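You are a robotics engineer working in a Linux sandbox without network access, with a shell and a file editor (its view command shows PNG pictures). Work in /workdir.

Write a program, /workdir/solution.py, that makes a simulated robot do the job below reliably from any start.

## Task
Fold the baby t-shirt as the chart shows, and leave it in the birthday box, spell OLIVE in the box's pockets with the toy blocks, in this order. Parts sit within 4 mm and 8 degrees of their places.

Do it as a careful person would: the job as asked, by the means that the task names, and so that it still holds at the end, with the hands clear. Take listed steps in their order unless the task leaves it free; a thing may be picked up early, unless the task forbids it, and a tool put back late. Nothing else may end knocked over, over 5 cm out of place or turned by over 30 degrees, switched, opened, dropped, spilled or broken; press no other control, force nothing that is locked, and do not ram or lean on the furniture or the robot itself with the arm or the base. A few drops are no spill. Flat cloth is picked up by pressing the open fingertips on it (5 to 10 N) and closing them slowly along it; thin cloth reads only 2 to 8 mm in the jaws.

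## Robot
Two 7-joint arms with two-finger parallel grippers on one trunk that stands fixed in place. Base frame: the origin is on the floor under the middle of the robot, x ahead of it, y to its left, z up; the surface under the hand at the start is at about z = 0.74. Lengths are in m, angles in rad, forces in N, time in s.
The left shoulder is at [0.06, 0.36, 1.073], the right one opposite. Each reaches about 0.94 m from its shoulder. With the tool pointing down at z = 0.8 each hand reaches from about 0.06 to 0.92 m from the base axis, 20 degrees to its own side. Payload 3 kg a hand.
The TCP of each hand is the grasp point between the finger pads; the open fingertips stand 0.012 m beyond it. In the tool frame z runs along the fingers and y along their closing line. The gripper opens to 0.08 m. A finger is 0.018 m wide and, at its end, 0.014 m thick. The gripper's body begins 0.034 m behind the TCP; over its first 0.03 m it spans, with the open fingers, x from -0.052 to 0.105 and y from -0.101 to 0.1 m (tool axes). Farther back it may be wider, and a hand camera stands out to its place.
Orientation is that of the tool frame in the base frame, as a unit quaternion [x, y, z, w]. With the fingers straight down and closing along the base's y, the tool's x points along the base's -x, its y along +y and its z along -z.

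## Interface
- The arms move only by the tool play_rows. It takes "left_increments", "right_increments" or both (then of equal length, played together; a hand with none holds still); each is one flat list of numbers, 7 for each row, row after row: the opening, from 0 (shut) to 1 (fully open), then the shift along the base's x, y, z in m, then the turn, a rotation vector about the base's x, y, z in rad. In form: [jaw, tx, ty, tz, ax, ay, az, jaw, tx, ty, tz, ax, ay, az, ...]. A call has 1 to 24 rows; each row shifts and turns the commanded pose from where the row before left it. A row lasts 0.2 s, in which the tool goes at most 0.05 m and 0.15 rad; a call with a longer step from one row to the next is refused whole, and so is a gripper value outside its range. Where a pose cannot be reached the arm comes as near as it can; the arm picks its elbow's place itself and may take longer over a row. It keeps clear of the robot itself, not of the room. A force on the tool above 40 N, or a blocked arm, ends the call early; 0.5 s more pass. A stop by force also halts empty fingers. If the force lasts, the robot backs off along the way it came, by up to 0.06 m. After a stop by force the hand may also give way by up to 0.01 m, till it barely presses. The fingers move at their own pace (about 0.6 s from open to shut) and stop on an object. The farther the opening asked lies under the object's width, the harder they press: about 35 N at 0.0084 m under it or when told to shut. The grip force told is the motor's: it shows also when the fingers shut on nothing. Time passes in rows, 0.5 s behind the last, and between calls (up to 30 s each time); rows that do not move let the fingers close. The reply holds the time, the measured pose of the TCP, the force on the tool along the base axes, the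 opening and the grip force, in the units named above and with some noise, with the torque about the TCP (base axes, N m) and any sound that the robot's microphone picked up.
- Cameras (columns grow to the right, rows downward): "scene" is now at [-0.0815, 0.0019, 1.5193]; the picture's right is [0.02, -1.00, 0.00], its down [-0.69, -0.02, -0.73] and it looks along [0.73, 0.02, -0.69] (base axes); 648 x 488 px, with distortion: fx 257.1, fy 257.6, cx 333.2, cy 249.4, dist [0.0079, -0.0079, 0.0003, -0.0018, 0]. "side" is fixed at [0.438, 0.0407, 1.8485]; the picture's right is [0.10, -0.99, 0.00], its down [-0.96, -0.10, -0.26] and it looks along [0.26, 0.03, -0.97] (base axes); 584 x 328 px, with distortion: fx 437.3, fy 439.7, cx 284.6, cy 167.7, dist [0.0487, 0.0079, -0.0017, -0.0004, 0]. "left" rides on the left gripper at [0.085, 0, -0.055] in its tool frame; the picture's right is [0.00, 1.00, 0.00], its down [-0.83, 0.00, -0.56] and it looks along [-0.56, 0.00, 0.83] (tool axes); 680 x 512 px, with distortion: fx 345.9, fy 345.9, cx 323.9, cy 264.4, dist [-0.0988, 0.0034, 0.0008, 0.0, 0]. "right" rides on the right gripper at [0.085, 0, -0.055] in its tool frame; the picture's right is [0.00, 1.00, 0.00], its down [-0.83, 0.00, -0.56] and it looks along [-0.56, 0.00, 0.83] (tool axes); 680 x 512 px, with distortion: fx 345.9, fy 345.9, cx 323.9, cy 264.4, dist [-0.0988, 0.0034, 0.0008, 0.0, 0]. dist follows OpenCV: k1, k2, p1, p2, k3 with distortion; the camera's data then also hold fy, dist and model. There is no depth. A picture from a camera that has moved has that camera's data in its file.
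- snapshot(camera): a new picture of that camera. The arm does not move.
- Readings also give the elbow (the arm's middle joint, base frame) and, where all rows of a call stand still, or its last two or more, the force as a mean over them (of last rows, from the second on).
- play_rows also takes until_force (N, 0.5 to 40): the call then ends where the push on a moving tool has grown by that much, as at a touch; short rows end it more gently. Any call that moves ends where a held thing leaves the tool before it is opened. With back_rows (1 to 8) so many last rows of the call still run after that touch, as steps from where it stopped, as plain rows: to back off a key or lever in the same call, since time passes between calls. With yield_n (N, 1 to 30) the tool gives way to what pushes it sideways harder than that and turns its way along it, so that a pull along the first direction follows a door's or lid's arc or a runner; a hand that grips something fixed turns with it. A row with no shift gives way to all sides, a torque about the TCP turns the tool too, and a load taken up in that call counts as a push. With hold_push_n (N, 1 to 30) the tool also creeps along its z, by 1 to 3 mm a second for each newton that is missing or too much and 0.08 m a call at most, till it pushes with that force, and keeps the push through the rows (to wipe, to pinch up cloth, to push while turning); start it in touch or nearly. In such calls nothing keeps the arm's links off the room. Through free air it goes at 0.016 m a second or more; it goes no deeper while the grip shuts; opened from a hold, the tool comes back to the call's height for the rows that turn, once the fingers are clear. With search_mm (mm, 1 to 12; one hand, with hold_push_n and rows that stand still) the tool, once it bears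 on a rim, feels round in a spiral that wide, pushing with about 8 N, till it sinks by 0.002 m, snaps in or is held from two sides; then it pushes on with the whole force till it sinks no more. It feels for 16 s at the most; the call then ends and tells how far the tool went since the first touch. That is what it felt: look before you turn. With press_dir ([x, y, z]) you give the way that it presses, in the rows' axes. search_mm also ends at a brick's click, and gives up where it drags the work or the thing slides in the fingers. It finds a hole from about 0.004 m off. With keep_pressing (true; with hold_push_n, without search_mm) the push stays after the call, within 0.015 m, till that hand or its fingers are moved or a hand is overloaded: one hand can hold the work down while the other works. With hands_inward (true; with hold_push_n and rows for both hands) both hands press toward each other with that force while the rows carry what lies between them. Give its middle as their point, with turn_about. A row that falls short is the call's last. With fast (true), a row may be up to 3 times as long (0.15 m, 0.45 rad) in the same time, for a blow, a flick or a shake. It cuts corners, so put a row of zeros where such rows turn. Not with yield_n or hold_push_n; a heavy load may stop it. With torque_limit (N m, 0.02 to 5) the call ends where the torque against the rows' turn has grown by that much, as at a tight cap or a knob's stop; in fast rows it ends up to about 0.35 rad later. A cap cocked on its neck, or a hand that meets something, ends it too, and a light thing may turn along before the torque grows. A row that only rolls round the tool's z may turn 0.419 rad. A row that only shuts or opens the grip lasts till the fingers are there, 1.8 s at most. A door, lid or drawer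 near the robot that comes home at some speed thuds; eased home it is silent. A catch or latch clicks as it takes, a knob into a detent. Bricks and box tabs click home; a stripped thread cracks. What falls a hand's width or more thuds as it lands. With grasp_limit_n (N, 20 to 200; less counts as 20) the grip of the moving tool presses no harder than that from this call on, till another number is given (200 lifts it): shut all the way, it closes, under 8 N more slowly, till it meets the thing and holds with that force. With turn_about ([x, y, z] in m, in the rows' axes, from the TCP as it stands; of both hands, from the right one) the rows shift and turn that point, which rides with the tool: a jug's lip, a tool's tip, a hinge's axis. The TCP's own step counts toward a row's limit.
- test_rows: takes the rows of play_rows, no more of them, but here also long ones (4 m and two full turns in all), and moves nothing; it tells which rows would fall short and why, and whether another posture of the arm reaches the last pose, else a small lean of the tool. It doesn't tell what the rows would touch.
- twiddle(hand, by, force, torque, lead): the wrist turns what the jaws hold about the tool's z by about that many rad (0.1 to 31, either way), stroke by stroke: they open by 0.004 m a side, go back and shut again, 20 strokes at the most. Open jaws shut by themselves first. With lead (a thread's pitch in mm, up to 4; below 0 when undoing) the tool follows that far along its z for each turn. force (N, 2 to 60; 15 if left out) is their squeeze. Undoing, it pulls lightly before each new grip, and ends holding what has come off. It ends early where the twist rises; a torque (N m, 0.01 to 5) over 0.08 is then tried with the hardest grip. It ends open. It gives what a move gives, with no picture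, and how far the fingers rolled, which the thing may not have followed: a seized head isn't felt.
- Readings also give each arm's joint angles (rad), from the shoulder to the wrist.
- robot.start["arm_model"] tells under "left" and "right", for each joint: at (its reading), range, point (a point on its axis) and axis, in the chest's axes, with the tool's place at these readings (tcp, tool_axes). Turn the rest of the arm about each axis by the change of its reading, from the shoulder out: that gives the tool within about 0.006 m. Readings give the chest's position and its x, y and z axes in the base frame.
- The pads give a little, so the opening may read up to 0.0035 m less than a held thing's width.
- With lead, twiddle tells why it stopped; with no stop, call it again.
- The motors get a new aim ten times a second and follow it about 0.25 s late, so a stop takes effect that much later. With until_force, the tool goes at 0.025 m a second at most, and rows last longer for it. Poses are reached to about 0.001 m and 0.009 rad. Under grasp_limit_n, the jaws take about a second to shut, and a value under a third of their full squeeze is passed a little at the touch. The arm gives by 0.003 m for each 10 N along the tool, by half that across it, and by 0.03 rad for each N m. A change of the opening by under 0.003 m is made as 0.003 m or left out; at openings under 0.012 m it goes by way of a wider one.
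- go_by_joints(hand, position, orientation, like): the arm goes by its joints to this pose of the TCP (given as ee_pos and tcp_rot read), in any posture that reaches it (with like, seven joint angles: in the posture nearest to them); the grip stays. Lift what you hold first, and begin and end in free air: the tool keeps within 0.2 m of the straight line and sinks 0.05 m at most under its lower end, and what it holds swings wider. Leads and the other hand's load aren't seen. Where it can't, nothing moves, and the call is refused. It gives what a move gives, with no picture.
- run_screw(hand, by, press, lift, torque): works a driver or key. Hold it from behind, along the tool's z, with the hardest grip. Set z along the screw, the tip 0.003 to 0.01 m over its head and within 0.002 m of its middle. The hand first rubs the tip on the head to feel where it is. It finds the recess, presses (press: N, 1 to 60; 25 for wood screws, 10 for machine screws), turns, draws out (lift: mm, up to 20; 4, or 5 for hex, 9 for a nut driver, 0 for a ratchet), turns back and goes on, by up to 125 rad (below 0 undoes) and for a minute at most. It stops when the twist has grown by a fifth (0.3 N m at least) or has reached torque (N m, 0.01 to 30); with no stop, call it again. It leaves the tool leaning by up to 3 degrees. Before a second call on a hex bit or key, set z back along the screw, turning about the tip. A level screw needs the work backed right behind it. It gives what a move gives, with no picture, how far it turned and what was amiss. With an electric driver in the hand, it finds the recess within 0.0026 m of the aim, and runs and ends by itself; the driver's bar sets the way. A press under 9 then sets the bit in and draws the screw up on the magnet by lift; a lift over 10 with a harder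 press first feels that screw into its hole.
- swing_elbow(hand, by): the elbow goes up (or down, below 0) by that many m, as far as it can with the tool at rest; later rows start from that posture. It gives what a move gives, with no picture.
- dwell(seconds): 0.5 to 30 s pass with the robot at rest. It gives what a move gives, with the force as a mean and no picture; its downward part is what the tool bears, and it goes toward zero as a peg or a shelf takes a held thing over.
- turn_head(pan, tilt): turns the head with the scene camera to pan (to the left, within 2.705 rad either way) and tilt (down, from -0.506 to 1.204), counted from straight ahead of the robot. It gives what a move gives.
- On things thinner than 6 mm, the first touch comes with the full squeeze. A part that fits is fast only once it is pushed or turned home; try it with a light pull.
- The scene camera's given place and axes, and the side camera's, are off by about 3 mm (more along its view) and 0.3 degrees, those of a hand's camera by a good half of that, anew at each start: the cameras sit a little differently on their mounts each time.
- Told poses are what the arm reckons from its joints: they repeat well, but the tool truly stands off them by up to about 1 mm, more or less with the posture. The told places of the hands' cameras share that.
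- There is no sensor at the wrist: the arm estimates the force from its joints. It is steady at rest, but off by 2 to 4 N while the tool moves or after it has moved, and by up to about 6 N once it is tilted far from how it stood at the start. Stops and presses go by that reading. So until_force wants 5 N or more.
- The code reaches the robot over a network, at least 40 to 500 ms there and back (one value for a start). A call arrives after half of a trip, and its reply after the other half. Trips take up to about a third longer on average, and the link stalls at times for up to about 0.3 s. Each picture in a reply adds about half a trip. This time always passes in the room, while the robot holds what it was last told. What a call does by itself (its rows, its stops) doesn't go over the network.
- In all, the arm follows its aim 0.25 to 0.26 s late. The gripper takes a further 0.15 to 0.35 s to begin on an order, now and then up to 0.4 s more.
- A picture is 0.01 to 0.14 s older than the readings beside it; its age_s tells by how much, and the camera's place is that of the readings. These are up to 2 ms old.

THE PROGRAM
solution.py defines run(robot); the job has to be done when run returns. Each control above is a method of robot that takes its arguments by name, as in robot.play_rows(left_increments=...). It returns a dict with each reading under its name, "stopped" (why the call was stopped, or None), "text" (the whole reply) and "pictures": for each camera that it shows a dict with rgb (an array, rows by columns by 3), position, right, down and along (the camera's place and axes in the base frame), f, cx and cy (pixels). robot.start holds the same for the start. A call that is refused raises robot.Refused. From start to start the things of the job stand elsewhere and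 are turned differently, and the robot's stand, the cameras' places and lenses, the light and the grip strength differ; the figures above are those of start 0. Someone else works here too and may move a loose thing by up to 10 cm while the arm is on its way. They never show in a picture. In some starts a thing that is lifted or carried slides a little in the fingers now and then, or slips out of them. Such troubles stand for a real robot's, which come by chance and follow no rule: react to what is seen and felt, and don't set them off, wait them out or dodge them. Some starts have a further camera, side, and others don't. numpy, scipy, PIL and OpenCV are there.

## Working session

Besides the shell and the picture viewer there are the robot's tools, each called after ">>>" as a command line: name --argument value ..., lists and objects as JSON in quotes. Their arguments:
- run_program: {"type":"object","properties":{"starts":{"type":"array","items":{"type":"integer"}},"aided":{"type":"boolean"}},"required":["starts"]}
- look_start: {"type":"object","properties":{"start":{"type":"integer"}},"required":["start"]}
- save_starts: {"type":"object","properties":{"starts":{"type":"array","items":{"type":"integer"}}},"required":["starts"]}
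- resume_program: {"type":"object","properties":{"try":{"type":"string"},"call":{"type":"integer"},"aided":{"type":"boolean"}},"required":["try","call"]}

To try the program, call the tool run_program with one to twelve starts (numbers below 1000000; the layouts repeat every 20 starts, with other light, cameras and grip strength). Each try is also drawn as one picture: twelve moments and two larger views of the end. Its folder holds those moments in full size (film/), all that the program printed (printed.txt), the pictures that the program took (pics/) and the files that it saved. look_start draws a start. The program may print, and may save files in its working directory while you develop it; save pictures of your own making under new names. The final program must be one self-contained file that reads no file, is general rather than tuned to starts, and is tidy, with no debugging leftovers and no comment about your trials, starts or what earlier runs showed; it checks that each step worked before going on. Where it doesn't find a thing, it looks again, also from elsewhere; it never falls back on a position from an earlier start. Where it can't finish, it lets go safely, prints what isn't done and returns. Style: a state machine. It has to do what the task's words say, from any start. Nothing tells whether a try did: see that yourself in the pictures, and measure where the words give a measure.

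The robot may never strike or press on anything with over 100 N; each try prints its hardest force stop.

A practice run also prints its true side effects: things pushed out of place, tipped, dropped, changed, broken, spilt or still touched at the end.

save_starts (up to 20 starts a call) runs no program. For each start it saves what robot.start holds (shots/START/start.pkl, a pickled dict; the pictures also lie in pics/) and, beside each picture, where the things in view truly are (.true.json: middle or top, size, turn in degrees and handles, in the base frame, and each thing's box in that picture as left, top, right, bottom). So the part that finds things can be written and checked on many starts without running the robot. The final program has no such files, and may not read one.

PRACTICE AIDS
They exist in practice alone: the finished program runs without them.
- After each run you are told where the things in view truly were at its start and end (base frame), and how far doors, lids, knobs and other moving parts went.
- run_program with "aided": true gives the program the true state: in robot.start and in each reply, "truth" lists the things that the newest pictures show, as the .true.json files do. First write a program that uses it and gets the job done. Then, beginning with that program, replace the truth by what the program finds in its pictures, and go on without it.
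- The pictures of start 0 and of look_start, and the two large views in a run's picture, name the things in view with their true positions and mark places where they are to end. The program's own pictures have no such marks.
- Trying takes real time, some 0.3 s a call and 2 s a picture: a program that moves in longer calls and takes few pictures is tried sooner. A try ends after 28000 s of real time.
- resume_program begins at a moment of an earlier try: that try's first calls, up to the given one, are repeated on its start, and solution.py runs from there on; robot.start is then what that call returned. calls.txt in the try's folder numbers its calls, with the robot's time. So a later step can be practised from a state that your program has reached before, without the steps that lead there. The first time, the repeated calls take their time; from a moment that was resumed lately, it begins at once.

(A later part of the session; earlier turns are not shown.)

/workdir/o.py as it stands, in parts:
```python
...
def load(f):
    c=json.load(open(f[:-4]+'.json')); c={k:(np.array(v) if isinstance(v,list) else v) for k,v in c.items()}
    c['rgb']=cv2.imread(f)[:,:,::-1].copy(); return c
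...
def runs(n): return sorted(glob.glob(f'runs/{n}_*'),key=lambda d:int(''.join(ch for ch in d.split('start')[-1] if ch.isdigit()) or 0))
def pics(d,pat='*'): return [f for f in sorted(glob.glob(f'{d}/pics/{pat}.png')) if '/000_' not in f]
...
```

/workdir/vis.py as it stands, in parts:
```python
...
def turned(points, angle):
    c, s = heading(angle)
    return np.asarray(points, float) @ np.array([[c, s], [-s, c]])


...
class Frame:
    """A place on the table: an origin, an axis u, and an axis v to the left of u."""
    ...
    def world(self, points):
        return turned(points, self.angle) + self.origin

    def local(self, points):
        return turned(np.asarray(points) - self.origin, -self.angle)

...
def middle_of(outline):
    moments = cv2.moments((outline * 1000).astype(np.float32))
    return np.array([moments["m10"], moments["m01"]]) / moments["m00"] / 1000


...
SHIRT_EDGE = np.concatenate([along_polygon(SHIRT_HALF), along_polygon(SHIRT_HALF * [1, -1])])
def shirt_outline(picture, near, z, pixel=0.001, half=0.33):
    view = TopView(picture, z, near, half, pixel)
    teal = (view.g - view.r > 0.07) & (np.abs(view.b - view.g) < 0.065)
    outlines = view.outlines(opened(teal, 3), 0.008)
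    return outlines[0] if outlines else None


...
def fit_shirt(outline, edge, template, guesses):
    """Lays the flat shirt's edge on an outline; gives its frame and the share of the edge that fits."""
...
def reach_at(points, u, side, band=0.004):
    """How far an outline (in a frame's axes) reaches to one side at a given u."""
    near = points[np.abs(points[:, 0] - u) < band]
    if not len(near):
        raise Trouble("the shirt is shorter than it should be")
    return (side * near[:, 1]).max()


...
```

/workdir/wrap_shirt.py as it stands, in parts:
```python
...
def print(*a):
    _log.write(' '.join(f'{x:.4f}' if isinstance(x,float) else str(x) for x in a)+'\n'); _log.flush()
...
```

View /workdir/v/a.png

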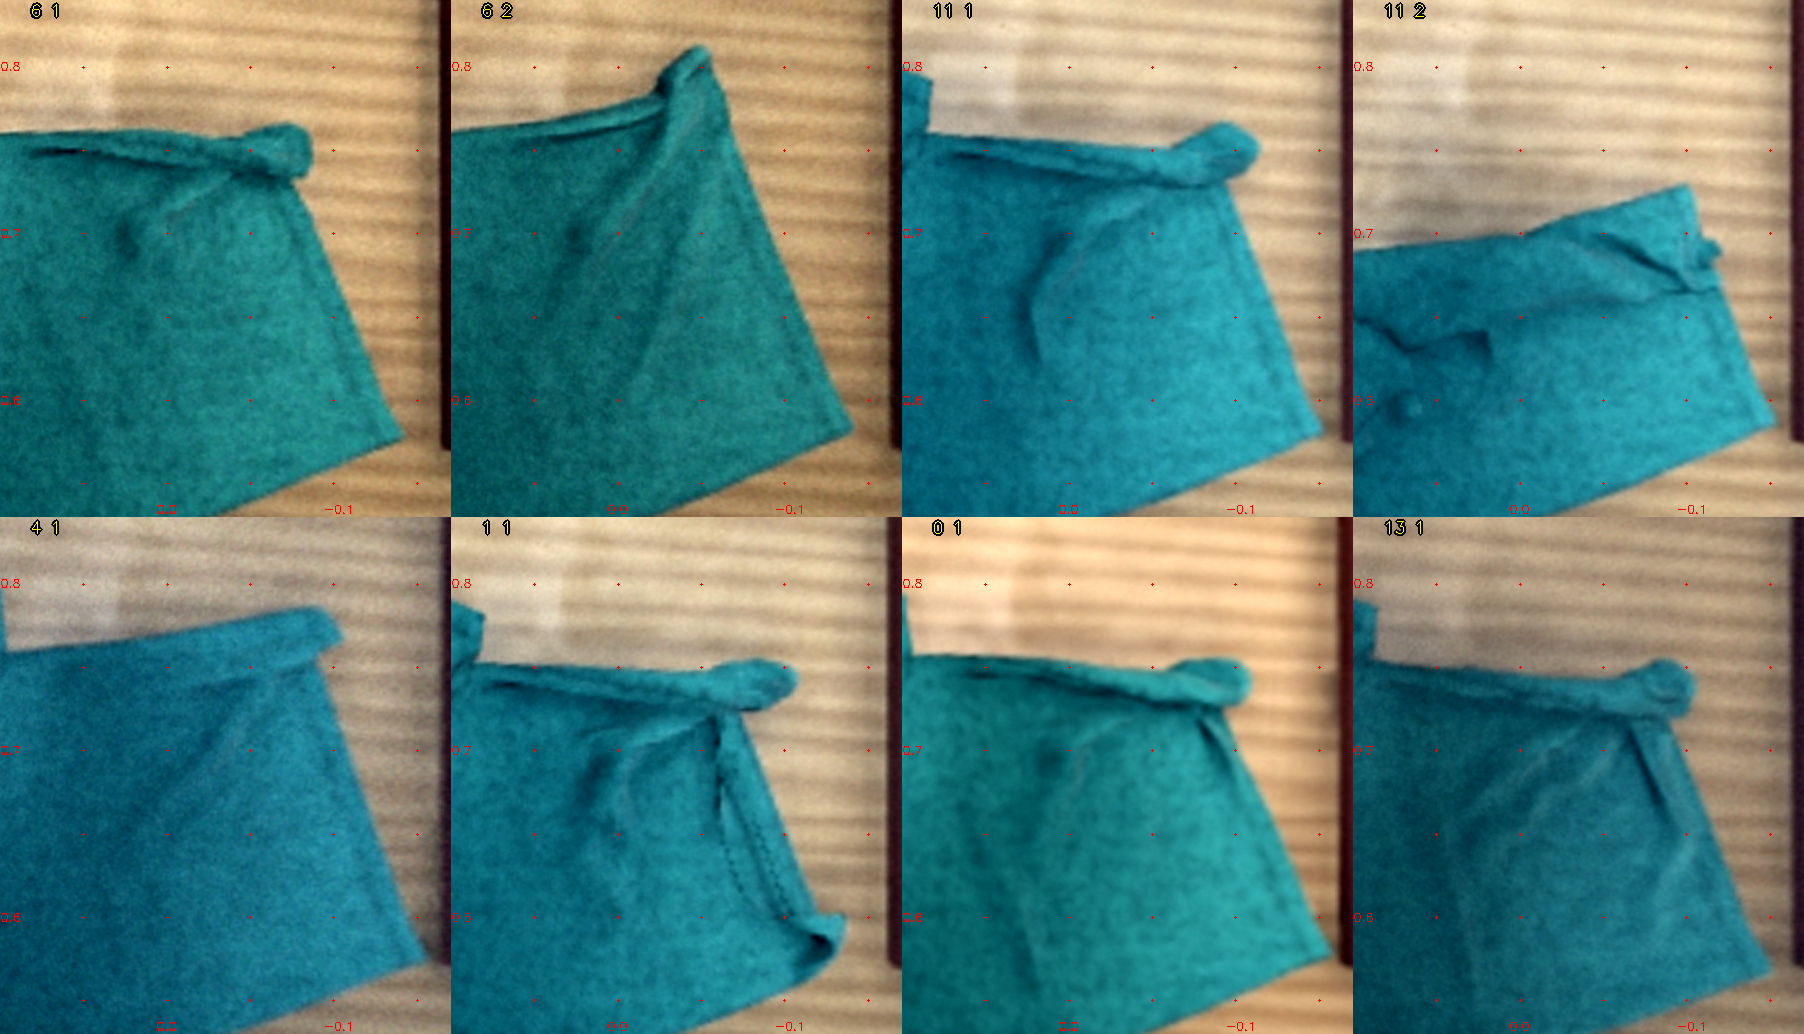

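```bash
cd /workdir && cat > ts1.py <<'P'
import o,numpy as np,re,ast
from vis import *
np.set_printoptions(precision=3,suppress=True,linewidth=200)
E=SHIRT_EDGE
for d in o.runs('013'):
    L=open(d+'/log.txt').read().split('\n'); fs=[f for f in o.pics(d) if 'left' in f]
    st=[l.split(': ')[1] for l in L if re.match(r'\d+ s: ',l)]
    for f,s in zip(fs,st):
        if s not in('smooth','draw_in'): continue
        c=o.load(f); ol=shirt_outline(c,(0.67,0.04),0.744); T=E if s=='smooth' else E[E[:,1]>-0.055]
        g=[Frame(middle_of(ol)+turned([0.17,v],a),a) for a in (94,106) for v in(-0.03,0,0.03)]
        w,sh=fit_shirt(ol,0.52,T,g)
        if s=='draw_in' and w.world([-0.1,0.195])[0]<0.51: continue
        up,su=fit_shirt(ol,0.52,T[T[:,0]>-0.16],[w]); lo,sl=fit_shirt(ol,0.52,T[(T[:,0]<-0.2)&(T[:,1]>-0.04)],[w,Frame(w.world([0.0,0.04]),w.angle+9)])
        P=lo.local(ol); U=up.local(ol)
        print(d[-2:],s,f'{w.angle:.0f} {sh:.2f} up {up.angle:.1f} {su:.2f} lo {lo.angle:.1f} {sl:.2f}','mid',up.local(lo.world([-0.17,0])),'far',np.array([reach_at(U,u,-1) for u in(-0.05,-0.1,-0.17)]),np.array([reach_at(P,u,-1) for u in(-0.2,-0.26,-0.3,-0.322)]))
P
python3 ts1.py
```

```text
t0 smooth 100 0.62 up 101.6 0.89 lo 113.7 1.00 mid [-0.156  0.001] far [0.156 0.198 0.131] [0.133 0.103 0.079 0.07 ]
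t0 smooth 102 0.72 up 102.9 0.89 lo 116.9 1.00 mid [-0.159 -0.014] far [0.153 0.198 0.132] [0.116 0.092 0.074 0.074]
t0 draw_in 93 0.87 up 88.3 0.88 lo 94.9 0.97 mid [-0.16  -0.007] far [0.08  0.073 0.06 ] [0.048 0.033 0.029 0.026]
t1 smooth 95 0.65 up 98.0 0.83 lo 104.8 0.47 mid [-0.142  0.016] far [0.153 0.205 0.132] [0.18  0.131 0.118 0.113]
t1 draw_in 98 0.65 up 92.8 0.87 lo 97.4 0.89 mid [-0.142 -0.006] far [0.087 0.081 0.068] [0.06  0.043 0.038 0.034]
t1 draw_in 97 0.66 up 92.1 0.87 lo 97.0 0.89 mid [-0.143 -0.005] far [0.089 0.082 0.069] [0.063 0.046 0.039 0.035]
t2 smooth 95 0.69 up 96.2 0.86 lo 103.4 0.61 mid [-0.166  0.018] far [0.153 0.202 0.131] [0.146 0.127 0.116 0.118]
t2 draw_in 94 0.87 up 88.8 0.88 lo 94.9 1.00 mid [-0.16  -0.006] far [0.085 0.079 0.071] [0.061 0.042 0.04  0.037]
t3 smooth 104 0.76 up 103.7 0.83 lo 113.9 1.00 mid [-0.155  0.001] far [0.155 0.196 0.136] [0.135 0.118 0.108 0.104]
t3 draw_in 93 0.94 up 89.8 0.94 lo 94.2 0.97 mid [-0.164 -0.005] far [0.081 0.078 0.075] [0.069 0.067 0.065 0.066]
t4 smooth 102 0.79 up 101.9 0.90 lo 109.6 1.00 mid [-0.16  -0.003] far [0.153 0.198 0.132] [0.126 0.113 0.107 0.104]
t4 draw_in 93 0.94 up 91.6 0.97 lo 93.7 1.00 mid [-0.166 -0.002] far [0.079 0.077 0.068] [0.064 0.058 0.053 0.052]
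t5 smooth 100 0.69 up 100.6 0.86 lo 109.0 1.00 mid [-0.157  0.   ] far [0.155 0.196 0.135] [0.134 0.112 0.095 0.085]
t5 smooth 103 0.73 up 102.3 0.90 lo 112.2 1.00 mid [-0.162 -0.015] far [0.153 0.196 0.136] [0.118 0.1   0.091 0.088]
t5 draw_in 93 0.92 up 88.8 0.90 lo 93.3 1.00 mid [-0.163 -0.006] far [0.08  0.078 0.07 ] [0.06  0.051 0.05  0.05 ]
t6 smooth 104 0.66 up 104.3 0.85 lo 111.9 1.00 mid [-0.16 -0.  ] far [0.155 0.198 0.133] [0.13  0.108 0.088 0.079]
t6 smooth 105 0.72 up 104.4 0.85 lo 112.0 1.00 mid [-0.161 -0.004] far [0.153 0.197 0.136] [0.129 0.114 0.109 0.121]
t6 draw_in 92 0.97 up 90.6 0.94 lo 92.3 1.00 mid [-0.169 -0.003] far [0.082 0.078 0.073] [0.068 0.063 0.057 0.052]
t8 smooth 97 0.66 up 98.1 0.87 lo 113.0 1.00 mid [-0.155  0.005] far [0.154 0.202 0.132] [0.182 0.111 0.087 0.074]
t8 smooth 97 0.72 up 98.3 0.87 lo 112.7 1.00 mid [-0.157 -0.007] far [0.153 0.201 0.133] [0.166 0.103 0.088 0.082]
t8 draw_in 94 0.88 up 89.0 0.88 lo 95.2 1.00 mid [-0.162 -0.005] far [0.081 0.077 0.067] [0.057 0.041 0.037 0.036]
10 smooth 102 0.70 up 102.3 0.90 lo 109.1 1.00 mid [-0.158  0.002] far [0.155 0.196 0.134] [0.134 0.117 0.102 0.093]
10 smooth 107 0.76 up 104.8 0.90 lo 112.6 1.00 mid [-0.164 -0.012] far [0.155 0.197 0.135] [0.12  0.108 0.101 0.101]
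10 draw_in 94 0.94 up 91.8 0.93 lo 94.2 1.00 mid [-0.168 -0.006] far [0.079 0.075 0.067] [0.057 0.047 0.046 0.046]
11 smooth 97 0.70 up 98.1 0.86 lo 110.3 1.00 mid [-0.156 -0.009] far [0.153 0.203 0.13 ] [0.121 0.095 0.077 0.07 ]
11 draw_in 91 0.88 up 86.7 0.94 lo 92.3 1.00 mid [-0.16  -0.003] far [0.078 0.073 0.062] [0.055 0.044 0.046 0.043]
12 smooth 95 0.67 up 96.3 0.87 lo 102.9 0.54 mid [-0.164  0.021] far [0.153 0.202 0.133] [0.15  0.13  0.115 0.117]
12 smooth 96 0.68 up 96.7 0.86 lo 109.4 1.00 mid [-0.155 -0.007] far [0.151 0.203 0.133] [0.124 0.1   0.08  0.077]
12 draw_in 95 0.85 up 89.1 0.87 lo 95.7 1.00 mid [-0.158 -0.005] far [0.086 0.078 0.07 ] [0.061 0.043 0.041 0.037]
13 smooth 95 0.67 up 96.7 0.86 lo 104.2 0.54 mid [-0.166  0.018] far [0.153 0.203 0.13 ] [0.144 0.125 0.113 0.114]
13 draw_in 92 0.89 up 86.8 0.91 lo 93.2 1.00 mid [-0.16  -0.002] far [0.079 0.074 0.066] [0.06  0.046 0.045 0.042]
```

```bash
cd /workdir && ls && wc -l src/*.py && cat src/a_base.py src/b_shirt_vision.py
```

```text
bl.py
exp009.py
exp010.py
exp013.py
exp014.py
fake.py
fake2.py
fake3.py
fin.py
lg.py
lib0.py
lib1.py
lib2.py
lib3.py
log.txt
m.py
mk.sh
o.py
pics
runs
seq.py
shots
solution.py
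src
start0
summ.py
t1.py
t2.py
t3.py
t4.py
t5.py
t6.py
t7.py
t8.py
t9.py
tb1.py
tb2.py
tb3.py
tb4.py
ts1.py
v
vis.py
wrap_shirt.py
  339 src/a_base.py
   80 src/b_shirt_vision.py
   58 src/c_box_vision.py
  167 src/cc_block_vision.py
   44 src/d_room.py
   29 src/dd_machine.py
  263 src/e_shirt.py
  312 src/f_blocks.py
 1292 total
"""Fold the baby t-shirt into the birthday box, then spell OLIVE in the box's pockets.

The job is a state machine (class Job). Every state looks, acts and names the next state;
the next look is the check of what the last state did.
Lengths are in m, angles in degrees, forces in N.
"""
from collections import Counter, namedtuple

import cv2
import numpy as np
from scipy.optimize import least_squares, minimize
from scipy.spatial import cKDTree
from scipy.spatial.transform import Rotation

# ---------------------------------------------------------------- robot and table

HANDS = ("left", "right")
SIDE = {"left": 1, "right": -1}
SHOULDER = {"left": np.array([0.06, 0.36, 1.073]), "right": np.array([0.06, -0.36, 1.073])}
WRIST_BACK, WRIST_ASIDE, MAX_STRETCH = 0.207, 0.088, 0.708
CAMERA_ON_TOOL = np.array([0.085, 0.0, -0.055])
FINGERS_DOWN = Rotation.from_quat([0, 1, 0, 0])
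FULL_OPENING = 0.08
TABLE = 0.74


class Trouble(Exception):
    """A step did not work out."""


class Slipped(Trouble):
    """What a hand held has left it."""


# ---------------------------------------------------------------- plane geometry

def unit(v):
    v = np.asarray(v, float)
    return v / max(np.linalg.norm(v), 1e-9)


def heading(angle):
    return np.array([np.cos(np.radians(angle)), np.sin(np.radians(angle))])


def angle_of(v):
    return np.degrees(np.arctan2(v[1], v[0]))


def turned(points, angle):
    c, s = heading(angle)
    return np.asarray(points, float) @ np.array([[c, s], [-s, c]])


def wrapped(angle, middle=0.0, period=360.0):
    return (angle - middle + period / 2) % period - period / 2 + middle


def extreme(points, direction):
    return points[np.argmax(points @ np.asarray(direction, float))]


class Frame:
    """A place on the table: an origin, an axis u, and an axis v to the left of u."""

    def __init__(self, origin, angle):
        self.origin, self.angle = np.array(origin, float), float(angle)
        self.u, self.v = heading(angle), heading(angle + 90)

    def world(self, points):
        return turned(points, self.angle) + self.origin

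    def local(self, points):
        return turned(np.asarray(points) - self.origin, -self.angle)

    def toward(self, other, part):
        return Frame(self.origin + part * (other.origin - self.origin),
                     self.angle + part * wrapped(other.angle - self.angle))


# ---------------------------------------------------------------- arms

def pose(place, z, yaw, lean=(0, 0)):
    """A tool pose. At yaw 0 the jaws close along y; lean tells where the wrist tips, and how far."""
    return np.array([place[0], place[1], z, yaw, lean[0], lean[1]], float)


def raised(p, by):
    return p + [0, 0, by, 0, 0, 0]


def at_height(p, z):
    return raised(p, z - p[2])


def swing(lean):
    lean = np.radians(lean)
    return Rotation.from_rotvec(np.stack([-lean[..., 1], lean[..., 0], 0 * lean[..., 0]], -1))


def rotation_of(p):
    return swing(p[4:]) * Rotation.from_euler("z", p[3], degrees=True) * FINGERS_DOWN


def stretch(hand, position, leans):
    """How far the arm has to stretch for a tool position, for each of the leans."""
    axis = swing(leans).apply([0, 0, -1])
    back = SHOULDER[hand] - (position - WRIST_BACK * axis)
    along = (back * axis).sum(-1)
    aside = np.linalg.norm(back - along[..., None] * axis, axis=-1)
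    return np.hypot(along, aside - WRIST_ASIDE)


def in_reach(hand, p):
    """The pose, leaned toward the shoulder as far as is needed to reach it."""
    leans = p[4:] + np.arange(0, 56, 0.5)[:, None] * unit(SHOULDER[hand][:2] - p[:2])
    good = stretch(hand, p[:3], leans) <= MAX_STRETCH
    if not good.any():
        raise Trouble(f"{np.round(p[:3], 2)} is out of the {hand} hand's reach")
    return np.concatenate([p[:4], leans[np.argmax(good)]])


def easy_yaw(hand, place):
    """The yaw in the middle of the wrist's range at a place."""
    return angle_of(place[:2] - SHOULDER[hand][:2]) - 45 * SIDE[hand]


def camera_pose(place, z, yaw, tip=0.0):
    """The tool pose that puts a hand's camera at a place, tipped toward looking straight down."""
    p = pose(place, z, yaw, tip * heading(yaw))
    p[:3] -= rotation_of(p).apply(CAMERA_ON_TOOL)
    return p


class Arms:
    """Moves the two hands through poses and keeps the newest readings."""

    def __init__(self, robot):
        self.robot = robot
        self.reading = robot.start if "left_ee_pos" in robot.start else robot.dwell(seconds=0.5)
        self.jaw = {h: 0.0 if self.grip(h) > 3 else min(1.0, self.width(h) / FULL_OPENING) for h in HANDS}
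        self.mount_errors = {h: [] for h in HANDS}

    def width(self, hand):
        return self.reading[hand + "_width"]

    def grip(self, hand):
        return self.reading[hand + "_grip_force"]

    def pose(self, hand):
        rotation = Rotation.from_quat(self.reading[hand + "_tcp_rot"])
        up = -rotation.apply([0, 0, 1])
        lean = np.degrees(np.arccos(min(up[2], 1.0))) * unit(up[:2])
        ahead = -(swing(lean).inv() * rotation).apply([1, 0, 0])
        position = np.array(self.reading[hand + "_ee_pos"])
        return np.array([*position, wrapped(angle_of(ahead), easy_yaw(hand, position)), *lean])

    def picture(self, camera):
        """A new picture; that of a hand's camera comes with the camera's corrected place."""
        picture = self.robot.snapshot(camera=camera)["pictures"][camera]
        if camera not in HANDS:
            return picture
        errors = self.mount_errors[camera]
        if self.width(camera) > FULL_OPENING - 0.0005:
            errors.append(mount_error(picture))
        if not errors:
            return picture
        shift = rotation_of(self.pose(camera)).apply(np.median(errors, axis=0))
        return dict(picture, position=np.asarray(picture["position"]) + shift)

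    def play(self, rows, **options):
        """Plays rows (a list for each hand); tells why they were stopped, or None."""
        count = len(next(iter(rows.values())))
        for first in range(0, count, 24):
            part = {h: rows[h][first:first + 24] for h in rows}
            increments = {h + "_increments": [float(x) for row in part[h] for x in row] for h in part}
            self.reading = self.robot.play_rows(**increments, **options)
            self.jaw.update({h: part[h][-1][0] for h in part})
            if self.reading["stopped"]:
                return self.reading["stopped"]
        return None

    def set_jaws(self, hands, *openings, **options):
        return self.play({h: [[opening] + [0] * 6 for opening in openings] for h in hands}, **options)

    @staticmethod
    def leg(hand, start, end, count):
        """Shifts and turns that lead from one pose to another in so many rows."""
        poses = [start] + [in_reach(hand, start + (end - start) * k / count) for k in range(1, count)] + [end]
        turns = [rotation_of(p) for p in poses]
        return np.array([[*(q[:3] - p[:3]), *(b * a.inv()).as_rotvec()]
                         for p, q, a, b in zip(poses, poses[1:], turns, turns[1:])])

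    def move(self, paths, jaw=None, step=0.049, exact=True, **options):
        """Takes each hand through its list of poses, in step with the other."""
        now = {h: self.pose(h) for h in paths}
        rows = {h: [] for h in paths}
        for goals in zip(*paths.values()):
            goal = {h: in_reach(h, p) for h, p in zip(paths, goals)}
            count = int(max(max(np.linalg.norm(goal[h][:3] - now[h][:3]) / step,
                                np.linalg.norm(goal[h][3:] - now[h][3:]) / 8.4) for h in paths)) + 1
            while True:
                legs = {h: self.leg(h, now[h], goal[h], count) for h in paths}
                if max(np.linalg.norm(leg[:, 3:], axis=1).max() for leg in legs.values()) < 0.149:
                    break
                count += 1
                if count > 80:
                    raise Trouble("there is no smooth way to a pose")
            for h in paths:
                opening = jaw.get(h) if isinstance(jaw, dict) else jaw
                rows[h] += [[self.jaw[h] if opening is None else opening, *row] for row in legs[h]]
            now = goal
        stopped = self.play(rows, **options)
        if stopped and "left the tool" in stopped:
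            raise Slipped(stopped)
        if stopped and "until_force" not in options:
            raise Trouble(stopped)
        if exact and not options and any(np.linalg.norm(self.pose(h)[:3] - now[h][:3]) > 0.01 for h in paths):
            raise Trouble("a hand fell short of its pose")
        return stopped

    def go(self, hand, *poses, **options):
        return self.move({hand: poses}, **options)

    def rise(self, hands, z):
        low = [h for h in hands if self.pose(h)[2] < z - 0.005]
        if low:
            self.move({h: [at_height(self.pose(h), z)] for h in low})

    def let_go(self):
        """Opens the hands a little where they are and lifts them clear."""
        self.play({h: [[min(1.0, self.width(h) / FULL_OPENING + 0.25)] + [0] * 6] for h in HANDS})
        self.rise(HANDS, 0.86)


# ---------------------------------------------------------------- pictures

def project(picture, points):
    """Pixels of points in the base frame."""
    ray = points - np.asarray(picture["position"])
    depth = np.maximum(ray @ np.asarray(picture["along"]), 1e-3)
    x, y = ray @ np.asarray(picture["right"]) / depth, ray @ np.asarray(picture["down"]) / depth
    k1, k2, p1, p2, k3 = picture.get("dist", [0] * 5)
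    r2 = np.minimum(x * x + y * y, 2.5)
    gain = 1 + r2 * (k1 + r2 * (k2 + r2 * k3))
    column = picture["cx"] + picture["f"] * (x * gain + 2 * p1 * x * y + p2 * (r2 + 2 * x * x))
    row = picture["cy"] + picture.get("fy", picture["f"]) * (y * gain + p1 * (r2 + 2 * y * y) + 2 * p2 * x * y)
    return np.stack([column, row], -1)


def colours_at(picture, points):
    """The picture's colours at a two-dimensional array of points; black where it does not reach."""
    pixels = project(picture, points).astype(np.float32)
    return cv2.remap(picture["rgb"], pixels[..., 0], pixels[..., 1], cv2.INTER_LINEAR).astype(np.float32)


def peak_of(values, places):
    k = int(np.clip(np.argmax(values), 1, len(values) - 2))
    before, top, after = values[k - 1:k + 2]
    return places[k] + (places[1] - places[0]) * np.clip(0.5 * (after - before) / max(2 * top - before - after, 1e-9), -1, 1)


def mount_error(picture):
    """How far a hand's camera sits off its told place (tool axes), from where it sees the open pads."""
    face, pad_back, pad_end = 0.009, 0.04956, 0.0104
    camera = dict(picture, position=CAMERA_ON_TOOL, right=[0, 1, 0], down=[-0.829, 0, -0.559], along=[-0.559, 0, 0.829])
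    z, y = np.arange(-0.008, 0.022, 0.0002), np.arange(-0.06, 0.06, 0.0002)
    zs, ys = np.meshgrid(z, y, indexing="ij")
    grey = cv2.GaussianBlur(colours_at(camera, np.dstack([0 * ys + face, ys, zs])).mean(-1), (0, 0), 2)
    rise_z, rise_y = np.gradient(np.log(grey + 10))
    backs, ends = [], []
    for side in (1, -1):
        near = np.abs(side * y - pad_back) < 0.0045
        backs.append(peak_of(side * rise_y[(z > -0.002) & (z < 0.005)].mean(0)[near], y[near]))
        near = np.abs(z - pad_end) < 0.006
        profile = rise_z[:, np.abs(backs[-1] - side * 0.0045 - y) < 0.0025].mean(1)[near]
        ends.append((profile.max(), peak_of(profile, z[near])))
    scale = (backs[0] - backs[1]) / 2 / pad_back
    error = [(CAMERA_ON_TOOL[0] - face) * (1 / scale - 1), -np.mean(backs) / scale,
             pad_end - CAMERA_ON_TOOL[2] - (max(ends)[1] - CAMERA_ON_TOOL[2]) / scale]
    return np.clip(error, -0.004, 0.004)


class TopView:
    """A picture redrawn as seen from straight above, true to scale at height z. Rows run along x."""

    def __init__(self, picture, z, middle, half, pixel=0.001, blur=1.0):
        self.pixel = pixel
        self.corner = np.asarray(middle, float) - half
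        x, y = (np.arange(0, 2 * h, pixel) for h in np.broadcast_to(half, 2))
        self.places = np.stack(np.meshgrid(x, y, indexing="ij"), -1) + self.corner
        image = colours_at(picture, np.dstack([self.places, np.full(self.places.shape[:2], z)]))
        self.seen = image.sum(-1) > 0
        self.image = cv2.GaussianBlur(image, (0, 0), blur)
        self.r, self.g, self.b = np.moveaxis(self.image / (self.image.sum(-1, keepdims=True) + 20), -1, 0)

    def outlines(self, mask, least_area=0.0):
        """The outlines of a mask's patches, the largest first."""
        contours, _ = cv2.findContours(mask.astype(np.uint8), cv2.RETR_EXTERNAL, cv2.CHAIN_APPROX_NONE)
        contours = [c for c in contours if cv2.contourArea(c) * self.pixel ** 2 > least_area]
        return [c[:, 0, ::-1] * self.pixel + self.corner for c in sorted(contours, key=cv2.contourArea, reverse=True)]

    def sample(self, layer, places):
        """A layer of this view at a two-dimensional array of places."""
        cells = ((places - self.corner) / self.pixel).astype(np.float32)
        return cv2.remap(layer.astype(np.float32), cells[..., 1], cells[..., 0], cv2.INTER_LINEAR,
                         borderMode=cv2.BORDER_REPLICATE)

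    def best_frame(self, layer, points, weights, guess, shift, turn):
        """The frame near a guess in which the weighted points gather the most of a layer, and that sum."""
        grid = np.linspace(-1, 1, 9)
        offsets = np.stack(np.meshgrid(grid, grid), -1).reshape(-1, 1, 2)
        while shift > self.pixel / 3:
            angles = guess.angle + turn * grid[::2]
            sums = np.array([self.sample(layer, guess.origin + shift * offsets + turned(points, a)) @ weights
                             for a in angles])
            i, k = np.unravel_index(np.argmax(sums), sums.shape)
            guess = Frame(guess.origin + shift * offsets[k, 0], angles[i])
            shift, turn = shift / 2.5, turn / 2
        return guess, sums[i, k]


def opened(mask, size):
    return cv2.morphologyEx(mask.astype(np.uint8), cv2.MORPH_OPEN, np.ones((size, size))) > 0


def closed(mask, size):
    return cv2.morphologyEx(mask.astype(np.uint8), cv2.MORPH_CLOSE, np.ones((size, size))) > 0


def area_of(outline):
    return cv2.contourArea(outline.astype(np.float32))


def middle_of(outline):
    moments = cv2.moments((outline * 1000).astype(np.float32))
    return np.array([moments["m10"], moments["m01"]]) / moments["m00"] / 1000


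# ---------------------------------------------------------------- seeing the shirt

# The flat shirt's left half: u runs from the hem to the collar, whose tips lie at u = 0.
SHIRT_HALF = np.array([[-0.012, 0.0], [-0.008, 0.028], [0.0, 0.042], [-0.022, 0.075], [-0.073, 0.205],
                       [-0.146, 0.172], [-0.141, 0.131], [-0.340, 0.124], [-0.340, 0.0]])
SHIRT_LENGTH, HEM_HALF = 0.34, 0.124


def along_polygon(corners, spacing=0.005):
    return np.concatenate([np.linspace(a, b, int(np.linalg.norm(b - a) / spacing) + 1, endpoint=False)
                           for a, b in zip(corners, corners[1:])])


SHIRT_EDGE = np.concatenate([along_polygon(SHIRT_HALF), along_polygon(SHIRT_HALF * [1, -1])])


def shirt_outline(picture, near, z, pixel=0.001, half=0.33):
    view = TopView(picture, z, near, half, pixel)
    teal = (view.g - view.r > 0.07) & (np.abs(view.b - view.g) < 0.065)
    outlines = view.outlines(opened(teal, 3), 0.008)
    return outlines[0] if outlines else None


def table_edge(picture, y):
    """The x at which the wood begins, or None."""
    view = TopView(picture, TABLE, (0.55, y), (0.2, 0.25), 0.002)
    wood = (view.r - view.b > 0.035) & (view.r > view.g)
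    floor = view.seen & (view.b > view.r - 0.01) & (view.g - view.r < 0.05)
    steps = np.array([(wood[k:k + 6].mean(0) * floor[k - 6:k].mean(0)).mean() for k in range(6, len(wood) - 6)])
    return view.places[6 + np.argmax(steps), 0, 0] if steps.max() > 0.15 else None


def fit_shirt(outline, edge, template, guesses):
    """Lays the flat shirt's edge on an outline; gives its frame and the share of the edge that fits."""
    tree = cKDTree(outline)

    def misses(x):
        points = Frame(x[:2], x[2]).world(template)
        return np.where(points[:, 0] > edge + 0.005, tree.query(points)[0], 0.004)

    def share(x):
        on_table = Frame(x[:2], x[2]).world(template)[:, 0] > edge + 0.005
        return (misses(x)[on_table] < 0.007).sum() / max(on_table.sum(), 0.7 * len(template))

    fits = []
    for guess in guesses:
        x = np.array([*guess.origin, guess.angle])
        for scale in (0.02, 0.003):
            x = least_squares(misses, x, loss="cauchy", f_scale=scale, x_scale=[0.01, 0.01, 3],
                              diff_step=1e-3, max_nfev=25).x
        fits.append(x)
    best = max(fits, key=share)
    return Frame(best[:2], best[2]), share(best)


def reach_at(points, u, side, band=0.004):
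    """How far an outline (in a frame's axes) reaches to one side at a given u."""
    near = points[np.abs(points[:, 0] - u) < band]
    if not len(near):
        raise Trouble("the shirt is shorter than it should be")
    return (side * near[:, 1]).max()


def end_at(points, v, side):
    """How far an outline (in a frame's axes) reaches ahead (side 1) or back (-1) at a given v."""
    return side * reach_at(points[:, ::-1], v, side)


def fit_band(outline, angle, trim=(0.02, 0.04)):
    """The frame of a band of cloth that runs about along angle, with its origin in the middle."""
    frame = Frame(middle_of(outline), angle)
    for _ in range(3):
        points = frame.local(outline)
        stations = np.linspace(points[:, 0].min() + trim[0], points[:, 0].max() - trim[1], 20)
        middles = [(reach_at(points, u, 1) - reach_at(points, u, -1)) / 2 for u in stations]
        slope, offset = np.polyfit(stations, middles, 1)
        frame = Frame(frame.world([0, offset]), frame.angle + np.degrees(np.arctan(slope)))
    return frame
```

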